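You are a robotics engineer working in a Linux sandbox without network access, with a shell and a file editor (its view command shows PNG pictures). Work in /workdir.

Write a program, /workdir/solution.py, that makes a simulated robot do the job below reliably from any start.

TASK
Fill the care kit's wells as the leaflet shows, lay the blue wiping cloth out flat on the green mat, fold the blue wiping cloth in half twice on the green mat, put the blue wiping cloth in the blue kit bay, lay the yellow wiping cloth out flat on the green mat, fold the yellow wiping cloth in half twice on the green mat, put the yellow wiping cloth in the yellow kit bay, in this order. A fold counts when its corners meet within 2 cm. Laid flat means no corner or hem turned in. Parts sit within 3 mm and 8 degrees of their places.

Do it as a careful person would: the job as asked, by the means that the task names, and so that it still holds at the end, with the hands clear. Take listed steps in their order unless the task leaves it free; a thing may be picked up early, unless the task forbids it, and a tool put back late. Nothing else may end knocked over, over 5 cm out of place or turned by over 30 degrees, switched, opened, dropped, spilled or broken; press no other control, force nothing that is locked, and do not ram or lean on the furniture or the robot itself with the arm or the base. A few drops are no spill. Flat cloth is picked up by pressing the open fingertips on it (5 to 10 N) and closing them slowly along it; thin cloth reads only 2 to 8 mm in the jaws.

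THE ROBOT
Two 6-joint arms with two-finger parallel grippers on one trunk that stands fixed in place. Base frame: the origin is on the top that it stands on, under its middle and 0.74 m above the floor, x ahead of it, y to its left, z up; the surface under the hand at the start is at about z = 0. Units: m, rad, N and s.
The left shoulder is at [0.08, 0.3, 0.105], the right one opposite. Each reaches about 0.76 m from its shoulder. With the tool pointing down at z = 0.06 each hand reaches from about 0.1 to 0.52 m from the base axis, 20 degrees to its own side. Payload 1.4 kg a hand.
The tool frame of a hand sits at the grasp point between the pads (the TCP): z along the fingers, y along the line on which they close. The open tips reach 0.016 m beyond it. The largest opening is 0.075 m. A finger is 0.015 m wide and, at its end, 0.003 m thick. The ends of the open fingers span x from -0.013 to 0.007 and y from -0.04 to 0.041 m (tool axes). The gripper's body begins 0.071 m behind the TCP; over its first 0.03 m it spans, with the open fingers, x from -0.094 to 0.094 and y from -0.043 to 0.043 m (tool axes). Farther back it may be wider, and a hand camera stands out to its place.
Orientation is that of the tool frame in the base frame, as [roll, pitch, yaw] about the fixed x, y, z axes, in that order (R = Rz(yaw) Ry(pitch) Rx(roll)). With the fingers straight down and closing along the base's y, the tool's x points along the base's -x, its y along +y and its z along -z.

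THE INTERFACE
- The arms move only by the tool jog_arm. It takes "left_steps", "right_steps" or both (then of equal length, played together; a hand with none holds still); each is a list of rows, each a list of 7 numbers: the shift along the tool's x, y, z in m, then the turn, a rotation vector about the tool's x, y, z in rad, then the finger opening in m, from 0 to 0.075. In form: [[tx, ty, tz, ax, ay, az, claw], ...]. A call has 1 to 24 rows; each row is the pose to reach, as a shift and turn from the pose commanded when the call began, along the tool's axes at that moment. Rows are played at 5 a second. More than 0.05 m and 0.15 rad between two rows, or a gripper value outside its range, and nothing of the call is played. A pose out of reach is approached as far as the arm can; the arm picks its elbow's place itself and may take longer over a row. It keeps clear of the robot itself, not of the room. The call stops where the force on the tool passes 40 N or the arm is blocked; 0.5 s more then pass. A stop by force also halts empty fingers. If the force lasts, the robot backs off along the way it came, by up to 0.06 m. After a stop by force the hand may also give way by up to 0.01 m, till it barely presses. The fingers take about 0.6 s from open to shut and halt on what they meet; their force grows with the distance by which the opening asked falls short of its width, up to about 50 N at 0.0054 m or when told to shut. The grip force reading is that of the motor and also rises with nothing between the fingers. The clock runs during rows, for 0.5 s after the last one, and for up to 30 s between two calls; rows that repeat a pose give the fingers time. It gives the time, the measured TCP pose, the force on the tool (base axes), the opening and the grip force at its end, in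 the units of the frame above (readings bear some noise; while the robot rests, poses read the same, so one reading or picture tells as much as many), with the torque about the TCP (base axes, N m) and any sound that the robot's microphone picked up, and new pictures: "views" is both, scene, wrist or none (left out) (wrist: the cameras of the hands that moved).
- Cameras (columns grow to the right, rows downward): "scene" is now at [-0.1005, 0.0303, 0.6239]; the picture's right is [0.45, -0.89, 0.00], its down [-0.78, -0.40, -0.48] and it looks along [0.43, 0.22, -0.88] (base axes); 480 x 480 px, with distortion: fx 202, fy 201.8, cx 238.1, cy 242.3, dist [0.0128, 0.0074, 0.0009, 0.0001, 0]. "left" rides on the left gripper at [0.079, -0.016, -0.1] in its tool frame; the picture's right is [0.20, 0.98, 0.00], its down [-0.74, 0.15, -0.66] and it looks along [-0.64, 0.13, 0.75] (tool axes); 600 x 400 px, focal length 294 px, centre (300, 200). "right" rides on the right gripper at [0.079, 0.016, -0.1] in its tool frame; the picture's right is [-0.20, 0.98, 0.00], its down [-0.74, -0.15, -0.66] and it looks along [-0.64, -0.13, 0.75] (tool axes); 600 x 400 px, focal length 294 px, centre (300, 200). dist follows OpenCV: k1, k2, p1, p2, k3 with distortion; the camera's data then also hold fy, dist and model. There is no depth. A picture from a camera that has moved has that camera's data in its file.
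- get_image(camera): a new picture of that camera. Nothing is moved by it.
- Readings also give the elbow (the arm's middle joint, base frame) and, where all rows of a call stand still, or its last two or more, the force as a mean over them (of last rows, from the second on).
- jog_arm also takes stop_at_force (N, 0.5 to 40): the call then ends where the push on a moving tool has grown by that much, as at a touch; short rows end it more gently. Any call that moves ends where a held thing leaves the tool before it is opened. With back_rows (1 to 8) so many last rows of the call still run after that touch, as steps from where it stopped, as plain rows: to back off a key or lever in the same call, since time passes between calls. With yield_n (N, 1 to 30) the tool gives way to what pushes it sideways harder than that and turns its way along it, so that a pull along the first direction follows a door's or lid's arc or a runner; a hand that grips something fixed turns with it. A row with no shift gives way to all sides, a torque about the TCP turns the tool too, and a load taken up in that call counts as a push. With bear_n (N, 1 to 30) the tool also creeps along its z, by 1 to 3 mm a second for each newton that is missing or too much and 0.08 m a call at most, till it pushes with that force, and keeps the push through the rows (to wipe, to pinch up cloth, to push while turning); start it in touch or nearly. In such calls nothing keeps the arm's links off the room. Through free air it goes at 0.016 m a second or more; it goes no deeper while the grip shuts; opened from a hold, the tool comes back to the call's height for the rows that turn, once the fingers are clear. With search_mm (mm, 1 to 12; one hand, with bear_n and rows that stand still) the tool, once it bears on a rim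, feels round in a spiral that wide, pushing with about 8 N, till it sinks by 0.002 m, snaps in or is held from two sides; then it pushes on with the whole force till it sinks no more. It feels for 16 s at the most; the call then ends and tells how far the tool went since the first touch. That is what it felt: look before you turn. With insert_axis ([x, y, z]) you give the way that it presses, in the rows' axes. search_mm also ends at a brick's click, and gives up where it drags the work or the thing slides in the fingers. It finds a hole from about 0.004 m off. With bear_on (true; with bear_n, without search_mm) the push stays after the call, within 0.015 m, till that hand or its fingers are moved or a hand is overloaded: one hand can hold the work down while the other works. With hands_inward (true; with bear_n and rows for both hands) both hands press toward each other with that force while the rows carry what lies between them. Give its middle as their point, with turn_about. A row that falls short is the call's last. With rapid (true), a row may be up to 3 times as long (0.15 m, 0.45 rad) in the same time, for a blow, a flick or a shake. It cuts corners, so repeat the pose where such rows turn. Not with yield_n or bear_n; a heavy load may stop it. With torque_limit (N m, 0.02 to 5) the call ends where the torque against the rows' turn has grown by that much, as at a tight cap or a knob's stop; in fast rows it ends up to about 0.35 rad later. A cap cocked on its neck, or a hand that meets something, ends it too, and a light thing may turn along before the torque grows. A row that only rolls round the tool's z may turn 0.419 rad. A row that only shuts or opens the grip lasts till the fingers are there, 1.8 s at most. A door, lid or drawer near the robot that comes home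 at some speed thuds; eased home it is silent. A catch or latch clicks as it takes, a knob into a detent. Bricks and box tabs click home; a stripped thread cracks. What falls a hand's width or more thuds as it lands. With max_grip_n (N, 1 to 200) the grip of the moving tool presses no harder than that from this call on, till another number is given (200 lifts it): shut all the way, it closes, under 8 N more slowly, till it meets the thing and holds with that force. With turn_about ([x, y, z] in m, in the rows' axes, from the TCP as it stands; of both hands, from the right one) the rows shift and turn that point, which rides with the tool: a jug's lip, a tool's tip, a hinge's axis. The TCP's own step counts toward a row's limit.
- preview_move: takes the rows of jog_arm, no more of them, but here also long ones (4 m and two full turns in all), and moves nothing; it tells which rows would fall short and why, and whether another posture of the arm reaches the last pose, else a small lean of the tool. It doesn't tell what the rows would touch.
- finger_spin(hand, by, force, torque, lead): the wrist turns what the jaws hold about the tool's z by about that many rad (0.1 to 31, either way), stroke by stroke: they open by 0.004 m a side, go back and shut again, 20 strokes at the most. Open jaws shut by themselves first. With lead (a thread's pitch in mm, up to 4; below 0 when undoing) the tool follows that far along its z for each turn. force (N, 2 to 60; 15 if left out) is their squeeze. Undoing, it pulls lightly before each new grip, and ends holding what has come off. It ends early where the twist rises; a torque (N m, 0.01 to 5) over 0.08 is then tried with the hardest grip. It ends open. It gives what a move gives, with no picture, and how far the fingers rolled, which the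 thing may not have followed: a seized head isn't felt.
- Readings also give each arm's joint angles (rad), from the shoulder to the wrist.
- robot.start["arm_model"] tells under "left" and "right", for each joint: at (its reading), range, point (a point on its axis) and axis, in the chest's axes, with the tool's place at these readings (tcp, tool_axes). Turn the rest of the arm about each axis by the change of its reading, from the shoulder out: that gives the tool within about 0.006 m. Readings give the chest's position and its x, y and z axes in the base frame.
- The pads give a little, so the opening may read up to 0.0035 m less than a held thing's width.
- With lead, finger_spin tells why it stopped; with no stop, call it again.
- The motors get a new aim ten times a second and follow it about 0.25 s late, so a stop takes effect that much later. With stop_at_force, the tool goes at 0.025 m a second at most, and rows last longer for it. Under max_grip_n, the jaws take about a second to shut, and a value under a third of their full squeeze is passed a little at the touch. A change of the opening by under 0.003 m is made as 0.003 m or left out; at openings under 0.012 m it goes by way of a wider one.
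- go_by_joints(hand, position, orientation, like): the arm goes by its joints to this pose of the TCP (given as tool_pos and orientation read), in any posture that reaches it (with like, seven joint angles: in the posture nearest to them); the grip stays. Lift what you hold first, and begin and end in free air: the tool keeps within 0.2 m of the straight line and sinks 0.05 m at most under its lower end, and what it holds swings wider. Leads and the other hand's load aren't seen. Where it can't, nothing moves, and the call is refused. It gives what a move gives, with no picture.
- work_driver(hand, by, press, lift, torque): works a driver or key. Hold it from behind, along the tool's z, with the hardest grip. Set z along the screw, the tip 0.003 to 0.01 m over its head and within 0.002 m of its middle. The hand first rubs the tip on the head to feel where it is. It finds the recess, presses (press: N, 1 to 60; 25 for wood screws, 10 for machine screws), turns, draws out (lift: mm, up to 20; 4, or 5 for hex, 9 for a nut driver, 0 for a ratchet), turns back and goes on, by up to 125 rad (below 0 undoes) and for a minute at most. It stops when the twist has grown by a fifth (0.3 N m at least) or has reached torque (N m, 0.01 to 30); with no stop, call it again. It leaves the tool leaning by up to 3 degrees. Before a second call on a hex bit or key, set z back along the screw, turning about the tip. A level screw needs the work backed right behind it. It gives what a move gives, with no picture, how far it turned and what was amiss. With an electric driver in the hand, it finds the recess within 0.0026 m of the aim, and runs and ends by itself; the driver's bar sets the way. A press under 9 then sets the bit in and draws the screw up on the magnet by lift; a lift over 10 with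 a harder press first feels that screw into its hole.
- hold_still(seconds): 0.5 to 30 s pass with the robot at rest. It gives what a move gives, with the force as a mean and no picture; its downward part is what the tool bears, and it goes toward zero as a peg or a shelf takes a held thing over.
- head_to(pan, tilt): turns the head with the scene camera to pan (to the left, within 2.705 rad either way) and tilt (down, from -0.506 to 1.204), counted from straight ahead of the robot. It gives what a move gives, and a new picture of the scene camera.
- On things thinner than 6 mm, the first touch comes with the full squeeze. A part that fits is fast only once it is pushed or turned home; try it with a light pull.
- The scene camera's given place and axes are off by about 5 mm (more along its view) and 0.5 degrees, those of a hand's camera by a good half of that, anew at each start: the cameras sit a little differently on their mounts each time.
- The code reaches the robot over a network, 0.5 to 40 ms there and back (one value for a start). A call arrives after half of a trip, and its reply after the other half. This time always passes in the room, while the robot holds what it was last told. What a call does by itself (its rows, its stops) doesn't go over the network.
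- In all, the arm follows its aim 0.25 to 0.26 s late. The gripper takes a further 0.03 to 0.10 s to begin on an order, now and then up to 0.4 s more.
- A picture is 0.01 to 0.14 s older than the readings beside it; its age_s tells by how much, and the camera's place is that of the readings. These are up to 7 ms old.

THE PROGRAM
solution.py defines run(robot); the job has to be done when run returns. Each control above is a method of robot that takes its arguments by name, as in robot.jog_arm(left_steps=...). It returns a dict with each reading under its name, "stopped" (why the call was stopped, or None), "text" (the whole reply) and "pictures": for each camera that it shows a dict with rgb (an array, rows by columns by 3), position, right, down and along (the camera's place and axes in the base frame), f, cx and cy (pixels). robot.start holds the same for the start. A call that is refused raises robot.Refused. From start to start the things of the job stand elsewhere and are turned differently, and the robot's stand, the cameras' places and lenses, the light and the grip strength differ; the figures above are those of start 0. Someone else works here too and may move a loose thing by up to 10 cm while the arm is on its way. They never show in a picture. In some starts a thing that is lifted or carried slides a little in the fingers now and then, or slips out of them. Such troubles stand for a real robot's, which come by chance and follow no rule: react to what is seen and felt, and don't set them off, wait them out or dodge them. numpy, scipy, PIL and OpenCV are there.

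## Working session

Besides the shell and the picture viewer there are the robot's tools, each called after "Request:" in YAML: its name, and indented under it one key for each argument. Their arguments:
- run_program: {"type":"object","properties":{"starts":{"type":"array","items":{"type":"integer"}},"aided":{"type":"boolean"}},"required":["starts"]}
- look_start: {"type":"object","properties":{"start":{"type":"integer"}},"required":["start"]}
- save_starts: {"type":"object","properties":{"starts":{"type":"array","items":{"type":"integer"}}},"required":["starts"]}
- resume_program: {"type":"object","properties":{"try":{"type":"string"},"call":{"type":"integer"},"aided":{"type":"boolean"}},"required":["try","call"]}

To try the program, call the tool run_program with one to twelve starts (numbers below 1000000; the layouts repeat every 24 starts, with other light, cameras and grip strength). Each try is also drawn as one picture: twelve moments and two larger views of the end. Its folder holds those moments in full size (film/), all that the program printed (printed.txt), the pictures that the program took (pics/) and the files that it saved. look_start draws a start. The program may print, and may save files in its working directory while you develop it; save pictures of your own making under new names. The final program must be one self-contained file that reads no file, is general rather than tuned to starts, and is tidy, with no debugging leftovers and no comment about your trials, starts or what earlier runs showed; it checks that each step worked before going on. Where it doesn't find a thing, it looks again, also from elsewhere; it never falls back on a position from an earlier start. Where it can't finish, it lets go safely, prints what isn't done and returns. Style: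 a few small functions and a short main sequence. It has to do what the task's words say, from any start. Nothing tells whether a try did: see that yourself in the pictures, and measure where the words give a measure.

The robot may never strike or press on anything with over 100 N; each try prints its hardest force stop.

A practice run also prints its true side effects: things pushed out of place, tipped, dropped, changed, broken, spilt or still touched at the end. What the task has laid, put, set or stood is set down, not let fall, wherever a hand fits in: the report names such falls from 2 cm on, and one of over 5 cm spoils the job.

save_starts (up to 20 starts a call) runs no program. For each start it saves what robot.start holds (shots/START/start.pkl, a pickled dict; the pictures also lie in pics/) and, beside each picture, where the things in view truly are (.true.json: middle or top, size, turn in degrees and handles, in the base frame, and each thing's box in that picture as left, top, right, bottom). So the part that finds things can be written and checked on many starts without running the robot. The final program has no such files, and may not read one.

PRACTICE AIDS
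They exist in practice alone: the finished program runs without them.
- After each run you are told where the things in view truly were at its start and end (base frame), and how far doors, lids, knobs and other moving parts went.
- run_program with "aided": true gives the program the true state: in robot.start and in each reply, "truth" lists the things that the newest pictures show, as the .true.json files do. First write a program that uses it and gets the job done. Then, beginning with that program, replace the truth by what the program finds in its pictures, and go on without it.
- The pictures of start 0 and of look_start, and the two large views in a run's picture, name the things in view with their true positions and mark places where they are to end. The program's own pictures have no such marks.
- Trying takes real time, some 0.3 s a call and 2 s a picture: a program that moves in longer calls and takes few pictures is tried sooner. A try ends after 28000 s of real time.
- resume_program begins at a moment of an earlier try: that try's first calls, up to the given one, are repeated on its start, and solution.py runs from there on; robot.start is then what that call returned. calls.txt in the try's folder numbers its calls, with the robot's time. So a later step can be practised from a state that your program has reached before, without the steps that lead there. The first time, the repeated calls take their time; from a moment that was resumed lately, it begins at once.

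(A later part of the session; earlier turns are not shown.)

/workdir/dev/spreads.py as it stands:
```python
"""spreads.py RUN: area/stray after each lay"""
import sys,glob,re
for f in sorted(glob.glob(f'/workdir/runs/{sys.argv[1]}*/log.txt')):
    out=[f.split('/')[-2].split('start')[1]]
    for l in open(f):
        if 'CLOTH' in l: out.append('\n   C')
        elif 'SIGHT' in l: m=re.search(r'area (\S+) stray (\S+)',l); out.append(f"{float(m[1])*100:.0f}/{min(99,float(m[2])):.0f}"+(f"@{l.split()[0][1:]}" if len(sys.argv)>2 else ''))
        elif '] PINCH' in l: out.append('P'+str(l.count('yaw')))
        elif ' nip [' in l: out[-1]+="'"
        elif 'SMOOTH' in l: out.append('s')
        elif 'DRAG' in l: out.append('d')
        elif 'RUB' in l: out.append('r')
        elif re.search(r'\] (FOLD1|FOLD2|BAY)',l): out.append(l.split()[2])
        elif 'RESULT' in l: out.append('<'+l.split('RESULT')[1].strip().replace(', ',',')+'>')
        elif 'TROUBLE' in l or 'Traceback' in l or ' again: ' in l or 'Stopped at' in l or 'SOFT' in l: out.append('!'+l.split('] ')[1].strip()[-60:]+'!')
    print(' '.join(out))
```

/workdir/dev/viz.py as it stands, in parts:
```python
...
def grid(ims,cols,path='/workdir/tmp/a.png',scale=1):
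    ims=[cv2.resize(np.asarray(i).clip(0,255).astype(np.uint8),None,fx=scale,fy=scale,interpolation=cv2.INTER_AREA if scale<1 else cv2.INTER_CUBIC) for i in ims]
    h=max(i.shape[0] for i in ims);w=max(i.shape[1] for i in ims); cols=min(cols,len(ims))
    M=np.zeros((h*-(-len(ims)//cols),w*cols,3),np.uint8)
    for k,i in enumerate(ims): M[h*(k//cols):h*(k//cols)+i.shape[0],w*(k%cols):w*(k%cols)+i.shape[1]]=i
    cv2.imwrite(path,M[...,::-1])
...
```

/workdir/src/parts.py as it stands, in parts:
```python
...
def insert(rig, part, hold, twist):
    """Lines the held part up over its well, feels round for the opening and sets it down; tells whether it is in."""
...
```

Request:
run_program:
  starts: [5,36,37,38,39,40,41,42,43,44,45,46]
  aided: true

```text
start 5: the program ran to its end; ended at 1589 s after 1045 calls; force stops 0; side effects: none; picture: runs/069_start5/film.png
truly, at the start (base frame, m): defoamer bottle middle [0.2, 0.185, 0.045], turned 78.0 degrees; test strip tube middle [0.28, 0.306, 0.039], turned 89.0 degrees; grease pot middle [0.379, 0.391, 0.024], turned 97.0 degrees; drain stopper middle [0.392, 0.202, 0.022], turned 77.0 degrees; fuse case middle [0.355, 0.277, 0.025], turned 87.0 degrees; hand brush middle [0.359, 0.117, 0.024], turned 73.0 degrees; wiping cloth middle [0.378, -0.049, 0.019], its own corners [[0.423, -0.158, 0.024], [0.366, -0.081, 0.001], [0.276, 0.072, 0.003], [0.41, -0.138, 0.039]], 25% lying open; green mat top [0.335, 0.25, 0.002], turned 90.0 degrees; blue kit bay top [0.412, 0.555, 0.004], turned 90.0 degrees; wiping cloth middle [0.166, -0.065, 0.016], its own corners [[0.281, -0.098, 0.003], [0.185, -0.076, 0.001], [0.16, 0.085, 0.011], [0.046, -0.073, 0.003]], 30% lying open; yellow kit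 bay top [0.218, 0.555, 0.004], turned 90.0 degrees; care kit tray middle [0.315, 0.597, 0.012], turned 90.0 degrees
truly, at the end (base frame, m): cleaner bottle middle [0.152, 0.696, 0.059], turned 148.0 degrees; defoamer bottle middle [0.21, 0.696, 0.047], turned 108.0 degrees; test strip tube middle [0.262, 0.696, 0.041], turned 119.0 degrees; grease pot middle [0.321, 0.696, 0.026], turned 118.0 degrees; drain stopper middle [0.386, 0.696, 0.024], turned 127.0 degrees; fuse case middle [0.44, 0.696, 0.027], turned 90.0 degrees; hand brush middle [0.488, 0.697, 0.026], turned 90.0 degrees; wiping cloth middle [0.422, 0.554, 0.01], its own corners [[0.494, 0.506, 0.006], [0.489, 0.473, 0.005], [0.474, 0.461, 0.023], [0.482, 0.485, 0.005]], 28% lying open; green mat top [0.335, 0.25, 0.002], turned 90.0 degrees; blue kit bay top [0.412, 0.555, 0.004], turned 90.0 degrees; wiping cloth middle [0.219, 0.54, 0.009], its own corners [[0.283, 0.461, 0.013], [0.281, 0.477, 0.013], [0.279, 0.466, 0.016], [0.286, 0.461, 0.016]], 26% lying open; yellow kit bay top [0.218, 0.555, 0.004], turned 90.0 degrees; care kit tray middle [0.315, 0.597, 0.012], turned 90.0 degrees; leaflet middle [-0.006, 0.65, 0.133], turned 89.0 degrees

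start 36: the program ran to its end; ended at 2100 s after 1245 calls; force stops 0; side effects: none; picture: runs/069_start36/film.png
truly, at the start (base frame, m): cleaner bottle middle [0.237, 0.323, 0.057], turned 104.0 degrees; defoamer bottle middle [0.231, 0.173, 0.045], turned 120.0 degrees; test strip tube middle [0.304, 0.337, 0.039], turned 88.0 degrees; grease pot middle [0.383, 0.36, 0.024], turned 110.0 degrees; drain stopper middle [0.397, 0.173, 0.022], turned 124.0 degrees; fuse case middle [0.282, 0.238, 0.025], turned 66.0 degrees; hand brush middle [0.229, 0.097, 0.024], turned 79.0 degrees; wiping cloth middle [0.378, -0.049, 0.019], its own corners [[0.423, -0.158, 0.024], [0.366, -0.081, 0.001], [0.276, 0.072, 0.003], [0.41, -0.138, 0.039]], 25% lying open; green mat top [0.335, 0.25, 0.002], turned 90.0 degrees; blue kit bay top [0.412, 0.555, 0.004], turned 90.0 degrees; wiping cloth middle [0.166, -0.065, 0.016], its own corners [[0.281, -0.098, 0.003], [0.185, -0.076, 0.001], [0.16, 0.085, 0.011], [0.046, -0.073, 0.003]], 30% lying open; yellow kit bay top [0.218, 0.555, 0.004], turned 90.0 degrees; care kit tray middle [0.315, 0.597, 0.012], turned 90.0 degrees
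truly, at the end (base frame, m): test strip tube middle [0.262, 0.697, 0.041], turned 109.0 degrees; fuse case middle [0.439, 0.697, 0.027], turned 88.0 degrees; hand brush middle [0.487, 0.697, 0.026], turned 90.0 degrees; wiping cloth middle [0.425, 0.56, 0.008], its own corners [[0.501, 0.497, 0.005], [0.5, 0.493, 0.009], [0.501, 0.494, 0.011], [0.497, 0.504, 0.021]], 26% lying open; green mat top [0.335, 0.25, 0.002], turned 90.0 degrees; blue kit bay top [0.412, 0.555, 0.004], turned 90.0 degrees; wiping cloth middle [0.328, 0.25, 0.004], its own corners [[0.486, 0.382, 0.004], [0.196, 0.405, 0.013], [0.171, 0.12, 0.013], [0.462, 0.093, 0.003]], 99% lying open; care kit tray middle [0.315, 0.597, 0.012], turned 90.0 degrees; leaflet middle [-0.08, 0.674, 0.133], turned 103.0 degrees; parts box middle [-0.172, 0.25, 0.045], turned 91.0 degrees

start 37: the program ran to its end; ended at 1059 s after 642 calls; force stops 1, the hardest at 40 N; side effects: none; picture: runs/069_start37/film.png
truly, at the start (base frame, m): defoamer bottle middle [0.24, 0.149, 0.045], turned 72.0 degrees; test strip tube middle [0.397, 0.371, 0.039], turned 117.0 degrees; grease pot middle [0.332, 0.392, 0.024], turned 68.0 degrees; drain stopper middle [0.227, 0.22, 0.022], turned 117.0 degrees; fuse case middle [0.326, 0.24, 0.025], turned 125.0 degrees; hand brush middle [0.303, 0.144, 0.024], turned 109.0 degrees; wiping cloth middle [0.378, -0.049, 0.019], its own corners [[0.423, -0.158, 0.024], [0.366, -0.081, 0.001], [0.276, 0.072, 0.003], [0.41, -0.138, 0.039]], 25% lying open; green mat top [0.335, 0.25, 0.002], turned 90.0 degrees; blue kit bay top [0.412, 0.555, 0.004], turned 90.0 degrees; wiping cloth middle [0.166, -0.065, 0.016], its own corners [[0.281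, -0.098, 0.003], [0.185, -0.076, 0.001], [0.16, 0.085, 0.011], [0.046, -0.073, 0.003]], 30% lying open; yellow kit bay top [0.218, 0.555, 0.004], turned 90.0 degrees; care kit tray middle [0.315, 0.597, 0.012], turned 90.0 degrees
truly, at the end (base frame, m): cleaner bottle middle [0.181, 0.715, 0.059], turned 116.0 degrees; hand brush middle [0.51, 0.654, 0.026], turned 79.0 degrees; wiping cloth middle [0.373, 0.081, 0.01], its own corners [[0.404, 0.003, 0.011], [0.432, 0.037, 0.01], [0.427, 0.241, 0.003], [0.378, 0.035, 0.006]], 43% lying open; green mat top [0.335, 0.25, 0.002], turned 90.0 degrees; blue kit bay top [0.41, 0.528, 0.005], turned 79.0 degrees; wiping cloth middle [0.166, -0.065, 0.016], its own corners [[0.281, -0.098, 0.003], [0.185, -0.076, 0.001], [0.158, 0.084, 0.003], [0.046, -0.073, 0.003]], 30% lying open; care kit tray middle [0.322, 0.587, 0.013], turned 79.0 degrees; leaflet middle [-0.072, 0.635, 0.133], turned 103.0 degrees

start 38: the program ran to its end; ended at 517 s after 399 calls; force stops 0; side effects: none; picture: runs/069_start38/film.png
truly, at the start (base frame, m): cleaner bottle middle [0.357, 0.299, 0.057], turned 96.0 degrees; defoamer bottle middle [0.182, 0.178, 0.045], turned 90.0 degrees; test strip tube middle [0.283, 0.291, 0.039], turned 82.0 degrees; grease pot middle [0.281, 0.388, 0.024], turned 114.0 degrees; drain stopper middle [0.252, 0.151, 0.022], turned 113.0 degrees; fuse case middle [0.386, 0.374, 0.025], turned 84.0 degrees; hand brush middle [0.423, 0.165, 0.024], turned 85.0 degrees; wiping cloth middle [0.378, -0.049, 0.019], its own corners [[0.423, -0.158, 0.024], [0.366, -0.081, 0.001], [0.276, 0.072, 0.003], [0.41, -0.138, 0.039]], 25% lying open; green mat top [0.335,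 0.25, 0.002], turned 90.0 degrees; blue kit bay top [0.412, 0.555, 0.004], turned 90.0 degrees; wiping cloth middle [0.166, -0.065, 0.016], its own corners [[0.281, -0.098, 0.003], [0.185, -0.076, 0.001], [0.16, 0.085, 0.011], [0.046, -0.073, 0.003]], 30% lying open; yellow kit bay top [0.218, 0.555, 0.004], turned 90.0 degrees; care kit tray middle [0.315, 0.597, 0.012], turned 90.0 degrees
truly, at the end (base frame, m): cleaner bottle middle [0.152, 0.696, 0.059], turned 156.0 degrees; hand brush middle [0.542, 0.244, 0.016], turned 77.0 degrees; wiping cloth middle [0.378, -0.049, 0.019], its own corners [[0.423, -0.158, 0.024], [0.366, -0.081, 0.001], [0.276, 0.072, 0.003], [0.41, -0.138, 0.039]], 25% lying open; green mat top [0.335, 0.25, 0.002], turned 90.0 degrees; blue kit bay top [0.412, 0.555, 0.004], turned 90.0 degrees; wiping cloth middle [0.166, -0.065, 0.016], its own corners [[0.281, -0.098, 0.003], [0.185, -0.076, 0.001], [0.16, 0.085, 0.011], [0.046, -0.073, 0.003]], 30% lying open; care kit tray middle [0.315, 0.597, 0.012], turned 90.0 degrees; leaflet middle [-0.04, 0.64, 0.133], turned 103.0 degrees

start 39: the program ran to its end; ended at 225 s after 167 calls; force stops 0; side effects: none; picture: runs/069_start39/film.png
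truly, at the start (base frame, m): cleaner bottle middle [0.228, 0.336, 0.057], turned 86.0 degrees; defoamer bottle middle [0.192, 0.179, 0.045], turned 91.0 degrees; test strip tube middle [0.298, 0.317, 0.039], turned 83.0 degrees; grease pot middle [0.303, 0.384, 0.024], turned 98.0 degrees; drain stopper middle [0.384, 0.236, 0.022], turned 78.0 degrees; fuse case middle [0.383, 0.306, 0.025], turned 87.0 degrees; hand brush middle [0.284, 0.115, 0.024], turned 71.0 degrees; wiping cloth middle [0.378, -0.049, 0.019], its own corners [[0.423, -0.158, 0.024], [0.366, -0.081, 0.001], [0.276, 0.072, 0.003], [0.41, -0.138, 0.039]], 25% lying open; green mat top [0.335, 0.25, 0.002], turned 90.0 degrees; blue kit bay top [0.412, 0.555, 0.004], turned 90.0 degrees; wiping cloth middle [0.166, -0.065, 0.016], its own corners [[0.281, -0.098, 0.003], [0.185, -0.076, 0.001], [0.16, 0.085, 0.011], [0.046, -0.073, 0.003]], 30% lying open; yellow kit bay top [0.218, 0.555, 0.004], turned 90.0 degrees; care kit tray middle [0.315, 0.597, 0.012], turned 90.0 degrees
truly, at the end (base frame, m): test strip tube middle [0.263, 0.697, 0.041], turned 113.0 degrees; grease pot middle [0.322, 0.697, 0.026], turned 108.0 degrees; drain stopper middle [0.386, 0.696, 0.024], turned 168.0 degrees; fuse case middle [0.439, 0.696, 0.027], turned 90.0 degrees; hand brush middle [0.284, 0.115, 0.024], turned 71.0 degrees; wiping cloth middle [0.378, -0.049, 0.019], its own corners [[0.423, -0.158, 0.024], [0.366, -0.081, 0.001], [0.276, 0.072, 0.003], [0.41, -0.138, 0.039]], 25% lying open; green mat top [0.335, 0.25, 0.002], turned 90.0 degrees; blue kit bay top [0.412, 0.555, 0.004], turned 90.0 degrees; wiping cloth middle [0.166, -0.065, 0.016], its own corners [[0.281, -0.098, 0.003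], [0.185, -0.076, 0.001], [0.16, 0.085, 0.011], [0.046, -0.073, 0.003]], 30% lying open; care kit tray middle [0.315, 0.597, 0.012], turned 90.0 degrees; leaflet middle [-0.01, 0.689, 0.133], turned 86.0 degrees

start 40: the program ran to its end; ended at 1709 s after 1149 calls; force stops 0; side effects: none; picture: runs/069_start40/film.png
truly, at the start (base frame, m): cleaner bottle middle [0.233, 0.323, 0.057], turned 92.0 degrees; defoamer bottle middle [0.231, 0.234, 0.045], turned 75.0 degrees; test strip tube middle [0.318, 0.317, 0.039], turned 90.0 degrees; grease pot middle [0.376, 0.305, 0.024], turned 97.0 degrees; drain stopper middle [0.382, 0.13, 0.022], turned 101.0 degrees; fuse case middle [0.375, 0.211, 0.025], turned 81.0 degrees; hand brush middle [0.266, 0.152, 0.024], turned 66.0 degrees; wiping cloth middle [0.378, -0.049, 0.019], its own corners [[0.423, -0.158, 0.024], [0.366, -0.081, 0.001], [0.276, 0.072, 0.003], [0.41, -0.138, 0.039]], 25% lying open; green mat top [0.335, 0.25, 0.002], turned 90.0 degrees; wiping cloth middle [0.166, -0.065, 0.016], its own corners [[0.281, -0.098, 0.003], [0.185, -0.076, 0.001], [0.16, 0.085, 0.011], [0.046, -0.073, 0.003]], 30% lying open; yellow kit bay top [0.218, 0.555, 0.004], turned 90.0 degrees; care kit tray middle [0.315, 0.597, 0.012], turned 90.0 degrees
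truly, at the end (base frame, m): cleaner bottle middle [0.152, 0.697, 0.059], turned 143.0 degrees; defoamer bottle middle [0.211, 0.696, 0.047], turned 95.0 degrees; test strip tube middle [0.263, 0.697, 0.041], turned 121.0 degrees; grease pot middle [0.321, 0.696, 0.026], turned 137.0 degrees; drain stopper middle [0.385, 0.696, 0.024], turned -178.0 degrees; fuse case middle [0.439, 0.696, 0.027], turned 90.0 degrees; hand brush middle [0.487, 0.696, 0.026], turned 90.0 degrees; wiping cloth middle [0.4, 0.538, 0.009], its own corners [[0.449, 0.46, 0.026], [0.453, 0.461, 0.026], [0.45, 0.467, 0.03], [0.445, 0.462, 0.027]], 26% lying open; green mat top [0.335, 0.25, 0.002], turned 90.0 degrees; blue kit bay top [0.412, 0.555, 0.004], turned 90.0 degrees; wiping cloth middle [0.217, 0.545, 0.009], its own corners [[0.289, 0.471, 0.005], [0.285, 0.469, 0.013], [0.274, 0.472, 0.019], [0.267, 0.479, 0.025]], 26% lying open; yellow kit bay top [0.218, 0.555, 0.004], turned 90.0 degrees; care kit tray middle [0.315, 0.597, 0.012], turned 90.0 degrees; leaflet middle [-0.039, 0.677, 0.133], turned 77.0 degrees

start 41: the program ran to its end; ended at 1226 s after 782 calls; force stops 0; side effects: none; picture: runs/069_start41/film.png
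truly, at the start (base frame, m): cleaner bottle middle [0.245, 0.32, 0.057], turned 98.0 degrees; defoamer bottle middle [0.213, 0.178, 0.045], turned 66.0 degrees; test strip tube middle [0.268, 0.379, 0.039], turned 56.0 degrees; grease pot middle [0.383, 0.327, 0.024], turned 115.0 degrees; drain stopper middle [0.367, 0.22, 0.022], turned 86.0 degrees; fuse case middle [0.286, 0.237, 0.025], turned 112.0 degrees; hand brush middle [0.284, 0.142, 0.024], turned 111.0 degrees; wiping cloth middle [0.378, -0.049, 0.019], its own corners [[0.423, -0.158, 0.024], [0.366, -0.081, 0.001], [0.276, 0.072, 0.003], [0.41, -0.138, 0.039]], 25% lying open; green mat top [0.335, 0.25, 0.002], turned 90.0 degrees; blue kit bay top [0.412, 0.555, 0.004], turned 90.0 degrees; wiping cloth middle [0.166, -0.065, 0.016], its own corners [[0.281, -0.098, 0.003], [0.185, -0.076, 0.001], [0.16, 0.085, 0.011], [0.046, -0.073, 0.003]], 30% lying open; yellow kit bay top [0.218, 0.555, 0.004], turned 90.0 degrees; care kit tray middle [0.315, 0.597, 0.012], turned 90.0 degrees
truly, at the end (base frame, m): cleaner bottle middle [0.152, 0.696, 0.059], turned 148.0 degrees; defoamer bottle middle [0.212, 0.697, 0.047], turned 107.0 degrees; test strip tube middle [0.263, 0.696, 0.041], turned 65.0 degrees; grease pot middle [0.321, 0.696, 0.026], turned 155.0 degrees; drain stopper middle [0.386, 0.696, 0.024], turned 165.0 degrees; fuse case middle [0.438, 0.696, 0.027], turned 90.0 degrees; hand brush middle [0.487, 0.697, 0.026], turned 90.0 degrees; wiping cloth middle [0.417, 0.559, 0.01], its own corners [[0.49, 0.493, 0.009], [0.481, 0.482, 0.005], [0.487, 0.492, 0.017], [0.491, 0.498, 0.005]], 26% lying open; green mat top [0.335, 0.25, 0.002], turned 90.0 degrees; blue kit bay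 top [0.412, 0.555, 0.004], turned 90.0 degrees; wiping cloth middle [0.212, 0.558, 0.009], its own corners [[0.284, 0.49, 0.005], [0.282, 0.49, 0.007], [0.278, 0.481, 0.013], [0.277, 0.497, 0.025]], 26% lying open; yellow kit bay top [0.218, 0.555, 0.004], turned 90.0 degrees; care kit tray middle [0.315, 0.597, 0.012], turned 90.0 degrees; leaflet middle [-0.038, 0.631, 0.133], turned 88.0 degrees

start 42: the program ran to its end; ended at 1394 s after 912 calls; force stops 0; side effects: none; picture: runs/069_start42/film.png
truly, at the start (base frame, m): cleaner bottle middle [0.23, 0.322, 0.057], turned 116.0 degrees; defoamer bottle middle [0.232, 0.109, 0.045], turned 93.0 degrees; test strip tube middle [0.315, 0.313, 0.039], turned 76.0 degrees; grease pot middle [0.411, 0.335, 0.024], turned 122.0 degrees; drain stopper middle [0.423, 0.214, 0.022], turned 72.0 degrees; fuse case middle [0.307, 0.232, 0.025], turned 113.0 degrees; hand brush middle [0.383, 0.102, 0.024], turned 86.0 degrees; wiping cloth middle [0.378, -0.049, 0.019], its own corners [[0.423, -0.158, 0.024], [0.366, -0.081, 0.001], [0.276, 0.072, 0.003], [0.41, -0.138, 0.039]], 25% lying open; blue kit bay top [0.412, 0.555, 0.004], turned 90.0 degrees; wiping cloth middle [0.166, -0.065, 0.016], its own corners [[0.281, -0.098, 0.003], [0.185, -0.076, 0.001], [0.16, 0.085, 0.011], [0.046, -0.073, 0.003]], 30% lying open; yellow kit bay top [0.218, 0.555, 0.004], turned 90.0 degrees; care kit tray middle [0.315, 0.597, 0.012], turned 90.0 degrees
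truly, at the end (base frame, m): cleaner bottle middle [0.152, 0.697, 0.059], turned 156.0 degrees; defoamer bottle middle [0.211, 0.697, 0.047], turned 179.0 degrees; test strip tube middle [0.262, 0.697, 0.041], turned 106.0 degrees; grease pot middle [0.32, 0.697, 0.026], turned 161.0 degrees; drain stopper middle [0.385, 0.697, 0.024], turned 112.0 degrees; fuse case middle [0.438, 0.697, 0.027], turned 90.0 degrees; hand brush middle [0.487, 0.697, 0.026], turned 90.0 degrees; wiping cloth middle [0.43, 0.557, 0.009], its own corners [[0.496, 0.485, 0.005], [0.5, 0.483, 0.009], [0.505, 0.486, 0.009], [0.497, 0.492, 0.016]], 25% lying open; green mat top [0.335, 0.25, 0.002], turned 90.0 degrees; blue kit bay top [0.411, 0.555, 0.004], turned 90.0 degrees; wiping cloth middle [0.225, 0.549, 0.008], its own corners [[0.296, 0.479, 0.006], [0.292, 0.478, 0.005], [0.299, 0.484, 0.014], [0.297, 0.481, 0.013]], 25% lying open; yellow kit bay top [0.217, 0.556, 0.004], turned 90.0 degrees; care kit tray middle [0.314, 0.597, 0.012], turned 90.0 degrees; leaflet middle [-0.05, 0.669, 0.133], turned 97.0 degrees

start 43: the program ran to its end; ended at 1649 s after 1031 calls; force stops 0; side effects: none; picture: runs/069_start43/film.png
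truly, at the start (base frame, m): cleaner bottle middle [0.224, 0.366, 0.057], turned 65.0 degrees; defoamer bottle middle [0.245, 0.183, 0.045], turned 101.0 degrees; test strip tube middle [0.358, 0.343, 0.039], turned 82.0 degrees; grease pot middle [0.342, 0.403, 0.024], turned 77.0 degrees; drain stopper middle [0.353, 0.28, 0.022], turned 89.0 degrees; fuse case middle [0.237, 0.276, 0.025], turned 64.0 degrees; hand brush middle [0.406, 0.171, 0.024], turned 96.0 degrees; wiping cloth middle [0.378, -0.049, 0.019], its own corners [[0.423, -0.158, 0.024], [0.366, -0.081, 0.001], [0.276, 0.072, 0.003], [0.41, -0.138, 0.039]], 25% lying open; green mat top [0.335, 0.25, 0.002], turned 90.0 degrees; blue kit bay top [0.412, 0.555, 0.004], turned 90.0 degrees; wiping cloth middle [0.166, -0.065, 0.016], its own corners [[0.281, -0.098, 0.003], [0.185, -0.076, 0.001], [0.16, 0.085, 0.011], [0.046, -0.073, 0.003]], 30% lying open; yellow kit bay top [0.218, 0.555, 0.004], turned 90.0 degrees; care kit tray middle [0.315, 0.597, 0.012], turned 90.0 degrees
truly, at the end (base frame, m): cleaner bottle middle [0.152, 0.696, 0.059], turned 94.0 degrees; defoamer bottle middle [0.211, 0.696, 0.047], turned 161.0 degrees; test strip tube middle [0.262, 0.696, 0.041], turned 122.0 degrees; grease pot middle [0.321, 0.696, 0.026], turned 97.0 degrees; drain stopper middle [0.386, 0.696, 0.024], turned 130.0 degrees; fuse case middle [0.439, 0.696, 0.027], turned 90.0 degrees; hand brush middle [0.486, 0.696, 0.026], turned 90.0 degrees; wiping cloth middle [0.41, 0.554, 0.008], its own corners [[0.473, 0.471, 0.006], [0.482, 0.484, 0.012], [0.47, 0.486, 0.01], [0.463, 0.471, 0.012]], 28% lying open; green mat top [0.335, 0.25, 0.002], turned 90.0 degrees; blue kit bay top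 [0.412, 0.555, 0.004], turned 90.0 degrees; wiping cloth middle [0.212, 0.545, 0.009], its own corners [[0.276, 0.465, 0.005], [0.275, 0.465, 0.007], [0.27, 0.466, 0.016], [0.265, 0.473, 0.02]], 26% lying open; yellow kit bay top [0.218, 0.555, 0.004], turned 90.0 degrees; care kit tray middle [0.315, 0.597, 0.012], turned 90.0 degrees; leaflet middle [-0.043, 0.678, 0.133], turned 76.0 degrees

start 44: the program ran to its end; ended at 1105 s after 725 calls; force stops 0; side effects: none; picture: runs/069_start44/film.png
truly, at the start (base frame, m): defoamer bottle middle [0.202, 0.109, 0.045], turned 77.0 degrees; test strip tube middle [0.305, 0.363, 0.039], turned 96.0 degrees; grease pot middle [0.407, 0.392, 0.024], turned 101.0 degrees; drain stopper middle [0.236, 0.172, 0.022], turned 124.0 degrees; fuse case middle [0.383, 0.305, 0.025], turned 94.0 degrees; hand brush middle [0.364, 0.139, 0.024], turned 106.0 degrees; wiping cloth middle [0.378, -0.049, 0.019], its own corners [[0.423, -0.158, 0.024], [0.366, -0.081, 0.001], [0.276, 0.072, 0.003], [0.41, -0.138, 0.039]], 25% lying open; green mat top [0.335, 0.25, 0.002], turned 90.0 degrees; blue kit bay top [0.412, 0.555, 0.004], turned 90.0 degrees; wiping cloth middle [0.166, -0.065, 0.016], its own corners [[0.281, -0.098, 0.003], [0.185, -0.076, 0.001], [0.16, 0.085, 0.011], [0.046, -0.073, 0.003]], 30% lying open; yellow kit bay top [0.218, 0.555, 0.004], turned 90.0 degrees; care kit tray middle [0.315, 0.597, 0.012], turned 90.0 degrees
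truly, at the end (base frame, m): cleaner bottle middle [0.152, 0.696, 0.059], turned 92.0 degrees; defoamer bottle middle [0.211, 0.697, 0.047], turned 153.0 degrees; test strip tube middle [0.262, 0.696, 0.041], turned 106.0 degrees; grease pot middle [0.321, 0.696, 0.026], turned 121.0 degrees; drain stopper middle [0.386, 0.696, 0.024], turned 163.0 degrees; fuse case middle [0.438, 0.697, 0.027], turned 90.0 degrees; hand brush middle [0.486, 0.697, 0.026], turned 90.0 degrees; wiping cloth middle [0.414, 0.558, 0.008], its own corners [[0.482, 0.488, 0.005], [0.485, 0.49, 0.012], [0.483, 0.485, 0.012], [0.484, 0.486, 0.008]], 26% lying open; green mat top [0.335, 0.25, 0.002], turned 90.0 degrees; blue kit bay top [0.412, 0.555, 0.004], turned 90.0 degrees; wiping cloth middle [0.216, 0.547, 0.009], its own corners [[0.289, 0.47, 0.005], [0.286, 0.472, 0.01], [0.278, 0.477, 0.015], [0.275, 0.483, 0.02]], 26% lying open; yellow kit bay top [0.218, 0.555, 0.004], turned 90.0 degrees; care kit tray middle [0.315, 0.597, 0.012], turned 90.0 degrees; leaflet middle [-0.023, 0.676, 0.133], turned 94.0 degrees

start 45: the program ran to its end; ended at 1524 s after 1013 calls; force stops 0; side effects: none; picture: runs/069_start45/film.png
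truly, at the start (base frame, m): defoamer bottle middle [0.233, 0.221, 0.045], turned 62.0 degrees; test strip tube middle [0.278, 0.359, 0.039], turned 87.0 degrees; grease pot middle [0.347, 0.392, 0.024], turned 82.0 degrees; drain stopper middle [0.387, 0.222, 0.022], turned 56.0 degrees; fuse case middle [0.213, 0.302, 0.025], turned 57.0 degrees; hand brush middle [0.326, 0.138, 0.024], turned 79.0 degrees; wiping cloth middle [0.378, -0.049, 0.019], its own corners [[0.423, -0.158, 0.024], [0.366, -0.081, 0.001], [0.276, 0.072, 0.003], [0.41, -0.138, 0.039]], 25% lying open; green mat top [0.335, 0.25, 0.002], turned 90.0 degrees; wiping cloth middle [0.166, -0.065, 0.016], its own corners [[0.281, -0.098, 0.003], [0.185, -0.076, 0.001], [0.16, 0.085, 0.011], [0.046, -0.073, 0.003]], 30% lying open; yellow kit bay top [0.218, 0.555, 0.004], turned 90.0 degrees; care kit tray middle [0.315, 0.597, 0.012], turned 90.0 degrees
truly, at the end (base frame, m): cleaner bottle middle [0.152, 0.696, 0.059], turned 96.0 degrees; defoamer bottle middle [0.211, 0.697, 0.047], turned 82.0 degrees; test strip tube middle [0.263, 0.697, 0.041], turned 97.0 degrees; grease pot middle [0.321, 0.696, 0.026], turned 102.0 degrees; drain stopper middle [0.385, 0.697, 0.024], turned 96.0 degrees; fuse case middle [0.439, 0.697, 0.027], turned 89.0 degrees; hand brush middle [0.487, 0.697, 0.026], turned 90.0 degrees; wiping cloth middle [0.403, 0.547, 0.008], its own corners [[0.464, 0.466, 0.007], [0.464, 0.466, 0.005], [0.463, 0.473, 0.014], [0.462, 0.468, 0.008]], 26% lying open; green mat top [0.335, 0.25, 0.002], turned 90.0 degrees; blue kit bay top [0.412, 0.555, 0.004], turned 90.0 degrees; wiping cloth middle [0.21, 0.55, 0.008], its own corners [[0.27, 0.472, 0.007],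 [0.27, 0.475, 0.009], [0.272, 0.477, 0.019], [0.272, 0.472, 0.005]], 26% lying open; yellow kit bay top [0.218, 0.555, 0.004], turned 90.0 degrees; care kit tray middle [0.315, 0.597, 0.012], turned 90.0 degrees; leaflet middle [-0.05, 0.686, 0.133], turned 102.0 degrees

start 46: the program ran to its end; ended at 71 s after 55 calls; force stops 0; side effects: wj ck defoamer is still touched; wj ck defoamer does not stay where it was left; picture: runs/069_start46/film.png
truly, at the start (base frame, m): cleaner bottle middle [0.245, 0.32, 0.057], turned 81.0 degrees; defoamer bottle middle [0.235, 0.207, 0.045], turned 78.0 degrees; test strip tube middle [0.281, 0.386, 0.039], turned 62.0 degrees; grease pot middle [0.359, 0.318, 0.024], turned 75.0 degrees; drain stopper middle [0.418, 0.175, 0.022], turned 92.0 degrees; fuse case middle [0.352, 0.217, 0.025], turned 100.0 degrees; hand brush middle [0.352, 0.119, 0.024], turned 103.0 degrees; wiping cloth middle [0.378, -0.049, 0.019], its own corners [[0.423, -0.158, 0.024], [0.366, -0.081, 0.001], [0.276, 0.072, 0.003], [0.41, -0.138, 0.039]], 25% lying open; green mat top [0.335, 0.25, 0.002], turned 90.0 degrees; blue kit bay top [0.412, 0.555, 0.004], turned 90.0 degrees; wiping cloth middle [0.166, -0.065, 0.016], its own corners [[0.281, -0.098, 0.003], [0.185, -0.076, 0.001], [0.16, 0.085, 0.011], [0.046, -0.073, 0.003]], 30% lying open; yellow kit bay top [0.218, 0.555, 0.004], turned 90.0 degrees; care kit tray middle [0.315, 0.597, 0.012], turned 90.0 degrees
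truly, at the end (base frame, m): cleaner bottle middle [0.152, 0.696, 0.059], turned 141.0 degrees; defoamer bottle middle [0.318, 0.465, 0.174], turned 134.0 degrees; test strip tube middle [0.281, 0.386, 0.039], turned 62.0 degrees; grease pot middle [0.358, 0.317, 0.024], turned 84.0 degrees; drain stopper middle [0.418, 0.175, 0.022], turned 92.0 degrees; fuse case middle [0.352, 0.217, 0.025], turned 100.0 degrees; hand brush middle [0.352, 0.119, 0.024], turned 103.0 degrees; wiping cloth middle [0.378, -0.049, 0.019], its own corners [[0.423, -0.158, 0.024], [0.366, -0.081, 0.001], [0.276, 0.072, 0.003], [0.41, -0.138, 0.039]], 25% lying open; green mat top [0.335, 0.25, 0.002], turned 90.0 degrees; blue kit bay top [0.412, 0.555, 0.004], turned 90.0 degrees; wiping cloth middle [0.166, -0.065, 0.016], its own corners [[0.281, -0.098, 0.003], [0.185, -0.076, 0.001], [0.16, 0.085, 0.011], [0.046, -0.073, 0.003]], 30% lying open; care kit tray middle [0.315, 0.597, 0.012], turned 90.0 degrees; leaflet middle [-0.043, 0.611, 0.133], turned 104.0 degrees
```

```bash
cd /workdir && cp -r src src_bak_069
python3 dev/spreads.py 069 | sed 's/FOLD/F/g; s/<half/<h/g; s/<quarter/<q/g' | cut -c1-900; grep -h "END real" runs/069*/log.txt | awk '{print $5}' | tr '\n' ' '
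```

```text
36 
   C 23/50 P2' 51/15 P2' 90/22 P2'' 99/7 s 99/6 P1' F1 P2' 50/13 <h [15,19] [22,26]> s d d s d 50/11 <h [4,17] [6,17]> F2 P1' 26/4 <q 19 26> s 26/5 <q 13 19> BAY P1' <bay 11 19> 
   C 29/39 P2'' 34/99 P2' 45/99 P2''' 80/32 P2'' 90/27 P2' 95/18 P2' 98/12 s s 98/10 s s 97/10 P2' 95/18 P2' 98/18 s 97/17 s s 97/18 P2' 100/15 s s s 99/15 s 100/14 P2' 94/17 P2' 98/12 s s 98/12 s s 98/12 P2'' 96/15 s s 97/9 P1' F1 P2' 49/7 <h [5,7] [5,10]> s d s d 51/6 <h [4,4] [4,8]> F2 P1' 33/15 !Beginning the cloth again: the fold has not come out square.! 33/18 P2' !Laying the cloth out again: the robot cut a move short.! 31/16 P2'' 37/30 P2' 53/11 P2'''' !Laying the cloth out again: the left hand holds no cloth.! 53/14 P2''' 41/23 P1' 62/35 P2' 99/11 s !1424 > smooth_out:1414 > _limit:1777 SystemError('time cap')!
37 !SOFT check_seated it is not seated in its well! 
   C 23/51 P2' 44/26 P2' 40/44 P1' 31/42 P2''' 45/99 P2'''' 47/20 P1' 36/26 P2''' !Laying the cloth out again: the left hand holds no cloth.! 34/22 P2' 37/60 P1' 26/35 P2' 35/41 P2''' 54/29 P2' 59/14 P2'' !after the stop); the commanded pose is now the measured one.! 56/27 P1' 30/43 P2' 30/31 P1' !, folding and stowing the blue cloth: it would not lie flat.!
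38 !g left the tool; the commanded pose is now the measured one.! !SOFT check_seated it is not seated in its well! !g left the tool; the commanded pose is now the measured one.! !ing the hand brush again: it is no longer where it was seen.! !ing the hand brush again: it is no longer where it was seen.! !ing the hand brush again: it is no longer where it was seen.! !ing the hand brush again: it is no longer where it was seen.! !ing the hand brush again: it is no longer where it was seen.! !ing the hand brush again: it is no longer where it was seen.! !d at putting the hand brush in its well: it would not go in.!
39 !Seeking the fuse case again: a move leads out of reach.! !utting the fuse case in its well: a move leads out of reach.!
40 !SOFT check_seated it is not seated in its well! 
   C 23/28 P2' 44/26 P2''' 80/33 P2' 97/19 s s s 98/10 s 97/10 P2'' 95/23 P2' 99/15 s s s 99/11 s s 99/10 P2'' 98/14 s s s 97/12 s s s s 97/18 P2' 95/21 s 95/22 s s 95/22 P2' 101/9 s s s 100/14 s s 101/7 P1' F1 P2' 51/7 <h [1,9] [3,9]> s s 51/8 <h [1,9] [2,9]> F2 P1' 26/3 <q 14 26> s 26/5 <q 5 14> BAY P1' <bay 8 8> 
   C 29/36 P2'' 46/99 P2' 92/17 P2'' 100/11 s s 100/9 s 100/9 P2' 96/12 s s 98/8 P1' F1 P2' 51/10 <h [9,12] [12,13]> s s 51/8 <h [6,12] [9,12]> F2 P1' 26/4 <q 34 38> s 26/4 <q 12 22> BAY P1' <bay 23 31>
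41 !ing the hand brush again: it is no longer where it was seen.! !SOFT check_seated it is not seated in its well! 
   C 24/28 P2' 45/30 P2' 79/17 P2' 96/15 P2'' 97/18 s 97/20 P2' 99/13 s 99/8 s 99/8 P1' F1 P2' 50/12 <h [18,20] [20,23]> s s d 50/5 <h [6,9] [10,12]> F2 P1' 25/4 <q 18 21> s d 26/6 <q 25 25> BAY P1' <bay 19 19> 
   C 29/39 P2'' 48/99 P2' 98/22 s s 98/18 s s 98/18 P2' 89/19 P2'' 96/17 s s 97/8 P1' F1 P2' 49/8 <h [3,10] [4,11]> s d s 49/6 <h [3,11] [4,11]> F2 P1' 25/5 <q 29 34> s 26/3 <q 16 21> BAY P1' <bay 16 22>
42 !SOFT check_seated it is not seated in its well! 
   C 24/26 P2' 45/99 P2''' 49/21 P1'' 43/47 P2'' 97/17 s 97/16 s s 96/17 P2' 91/23 P2' 97/12 s s s s 96/12 s s s 97/14 P2' 99/16 s s 100/12 s s s 100/8 P1' F1 P2' 51/7 <h [16,17] [17,23]> s d s d 50/10 <h [6,20] [10,21]> F2 P1' 27/6 <q 19 20> s 27/8 <q 12 14> BAY P1' <bay 9 13> 
   C 30/37 P2' 47/26 P2'' 89/14 P2' 100/12 s 99/8 P1' F1 P2' 49/10 <h [1,9] [7,9]> s s 49/10 <h [5,6] [6,7]> F2 P1' 26/4 <q 11 15> s 25/5 <q 12 15> BAY P1' <bay 9 13>
43 
   C 24/21 P2' 37/99 P2' !Laying the cloth out again: the robot cut a move short.! 46/18 P2'' 47/29 P1' 47/31 P2' 56/69 P2' 88/24 P2' 94/20 s s s 95/12 s s s s 95/19 P2' 96/19 s s s 95/25 P2'' 98/11 s s s 98/8 P1' F1 P2' 49/11 <h [4,15] [9,15]> s d d s d 49/7 <h [2,5] [2,5]> F2 P1' 26/5 <q 21 21> s d 27/9 <q 29 29> BAY P1' <bay 23 23> 
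   C 29/36 P2' 50/36 P2' 92/16 P2'' 102/13 s s 101/11 s s 100/12 P2'' 98/17 s s s s 99/6 P1' F1 P2' 51/7 <h [2,14] [2,14]> s s 51/10 <h [1,13] [1,13]> F2 P1' 26/4 <q 14 24> s 26/3 <q 11 15> BAY P1' <bay 14 20>
44 !g left the tool; the commanded pose is now the measured one.! !SOFT check_seated it is not seated in its well! !SOFT check_seated it is not seated in its well! 
   C 23/53 P2' 45/20 P2'' 88/48 P2'' 99/9 P2' 97/23 s 98/8 P1' F1 P2' 51/16 <h [15,16] [15,16]> s d s d 50/9 <h [5,6] [6,6]> F2 P1' 26/6 <q 8 11> s 26/5 <q 9 11> BAY P1' <bay 5 8> 
   C 29/35 P2'' 38/44 P2' 87/24 P2' 99/10 s 98/6 P2' 98/8 P1' F1 P2' 51/6 <h [16,30] [22,32]> s d d s d 50/9 <h [6,13] [10,17]> F2 P1' 26/5 <q 20 30> s 26/3 <q 8 19> BAY P1' <bay 19 24>
45 !SOFT check_seated it is not seated in its well! 
   C 23/23 P2' 45/19 P2'' 49/22 P1' 60/58 P2'' 98/12 s 99/10 s s 98/8 P2' 99/13 s 99/13 s 100/10 P2' 99/10 s s 99/12 s 99/12 P2' 97/19 s 98/19 s 98/19 P2' 101/8 s 102/6 P1' F1 P2' 52/11 <h [9,13] [15,19]> s s 51/8 <h [5,7] [11,11]> F2 P1' 27/4 <q 26 28> s d 26/4 <q 5 8> BAY P1' <bay 7 11> 
   C 29/38 P2'' 57/51 P2''' !Laying the cloth out again: the right hand holds no cloth.! 60/65 P2' 97/7 s 96/6 P2' 98/16 s 99/14 s 99/13 P2' 99/5 P1' F1 P2' 49/8 <h [12,20] [19,24]> s s d 50/8 <h [6,11] [8,15]> F2 P1' 26/6 <q 9 20> s 26/4 <q 4 11> BAY P1' <bay 5 15>
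46 !he defoamer bottle again: it has slipped out of the fingers.! !d a move: row 1 steps farther than a row can; nothing moved.!
5 !SOFT check_seated it is not seated in its well! 
   C 23/27 P2' 47/41 P2'' 100/9 s 100/10 P2' 101/10 s 102/10 P2' 97/15 s s s s 99/18 s s s 99/16 P2' 98/15 s 99/10 s 99/9 P2' 97/10 s s s s s 97/9 s 98/9 P2' 102/13 s 102/8 P1' F1 P2' 51/7 <h [6,8] [8,12]> s d s 50/9 <h [8,11] [8,11]> F2 P1' 27/8 <q 35 36> s d d 30/17 <q 66 66> BAY P1' <bay 49 52> 
   C 28/36 P2'' 43/41 P2'' 48/20 P1' 29/48 P2' 92/20 P2' 94/15 s s s 96/9 P1' F1 P2' 50/6 <h [7,8] [8,10]> s d s d 50/6 <h [9,9] [9,9]> F2 P1' 26/4 <q 13 18> s 26/3 <q 13 14> BAY P1' <bay 17 17>
5110 2897 804 372 4048 3046 3621 4015 2798 3838 121 3967 
```

```bash
cd /workdir
cat dev/mont.py; python3 - <<'EOF'
import glob,cv2,sys
sys.path.insert(0,'dev'); from viz import *
ims=[]
for f in sorted(glob.glob('runs/069*/bay_*.png')):
    im=cv2.imread(f)[...,::-1].copy(); cv2.putText(im,f.split('start')[1][:2]+'@'+f[-8:-4],(3,14),0,.5,(255,0,0),1); ims.append(im)
grid(ims,5)
EOF
grep -h -A6 "\] BAY" runs/069*/log.txt | grep "ONE\|release at" | cut -c1-120 | sed 's/z out.*w/w/' | paste - - | cut -c1-200
```

```text
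#!/usr/bin/env python3
"""mont.py out cols scale files..."""
import sys,os
from PIL import Image,ImageDraw
out,cols,sc,*fs=sys.argv[1:]; cols=int(cols); sc=float(sc)
ims=[Image.open(f).convert('RGB') for f in fs]; ims=[i.resize((int(i.width*sc),int(i.height*sc)),Image.LANCZOS) for i in ims]
w=max(i.width for i in ims);h=max(i.height for i in ims)
M=Image.new('RGB',(w*min(cols,len(ims)),h*((len(ims)+cols-1)//cols)))
for k,(i,f) in enumerate(zip(ims,fs)):
    ImageDraw.Draw(i).text((3,3),os.path.basename(f)[:-4],fill=(255,0,0)); M.paste(i,(w*(k%cols),h*(k//cols)))
M.save(out)
[467 668s]   ONE [339, 241] inner off [10, 9] w 0.0043	[471 677s]   release at [[361, 605, 15]] aim [[359, 610, 16]] [0.0039]
[823 1210s]   ONE [339, 246] inner off [2, 1] w 0.0034	[827 1219s]   release at [[352, 609, 15]] aim [[352, 610, 16]] [0.0031]
[1138 1688s]   ONE [323, 237] inner off [1, -1] w 0.0027	[1142 1697s]   release at [[158, 609, 20]] aim [[158, 611, 16]] [0.0024]
[488 728s]   ONE [342, 237] inner off [5, 4] w 0.0034	[492 737s]   release at [[358, 606, 14]] aim [[355, 609, 16]] [0.003]
[771 1205s]   ONE [326, 264] inner off [6, 10] w 0.0061	[775 1214s]   release at [[163, 606, 18]] aim [[161, 610, 17]] [0.003]
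[675 1016s]   ONE [316, 246] inner off [8, 8] w 0.005	[679 1026s]   release at [[362, 602, 16]] aim [[351, 611, 16]] [0.0029]
[886 1373s]   ONE [337, 248] inner off [8, 7] w 0.0043	[890 1382s]   release at [[162, 602, 13]] aim [[157, 611, 17]] [0.0047]
[692 1089s]   ONE [342, 249] inner off [1, -1] w 0.0027	[696 1098s]   release at [[347, 611, 16]] aim [[345, 613, 16]] [0.0027]
[1020 1628s]   ONE [314, 254] inner off [1, 2] w 0.0018	[1024 1637s]   release at [[150, 610, 18]] aim [[151, 614, 16]] [0.0018]
[468 684s]   ONE [330, 246] inner off [3, 5] w 0.0056	[472 694s]   release at [[347, 614, 18]] aim [[343, 616, 16]] [0.003]
[714 1083s]   ONE [337, 257] inner off [-2, -3] w 0.0033	[718 1093s]   release at [[150, 613, 19]] aim [[150, 614, 16]] [0.002]
[665 982s]   ONE [333, 253] inner off [4, 3] w 0.0031	[669 991s]   release at [[346, 610, 17]] aim [[343, 611, 16]] [0.0031]
[1002 1503s]   ONE [324, 234] inner off [5, 5] w 0.0039	[1006 1513s]   release at [[151, 608, 17]] aim [[149, 611, 16]] [0.0039]
[738 1082s]   ONE [340, 247] inner off [5, 5] w 0.0048	[742 1091s]   release at [[355, 610, 17]] aim [[348, 617, 17]] [0.0027]
[1034 1568s]   ONE [325, 252] inner off [4, 2] w 0.0018	[1038 1577s]   release at [[158, 609, 15]] aim [[154, 617, 16]] [0.0018]
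```

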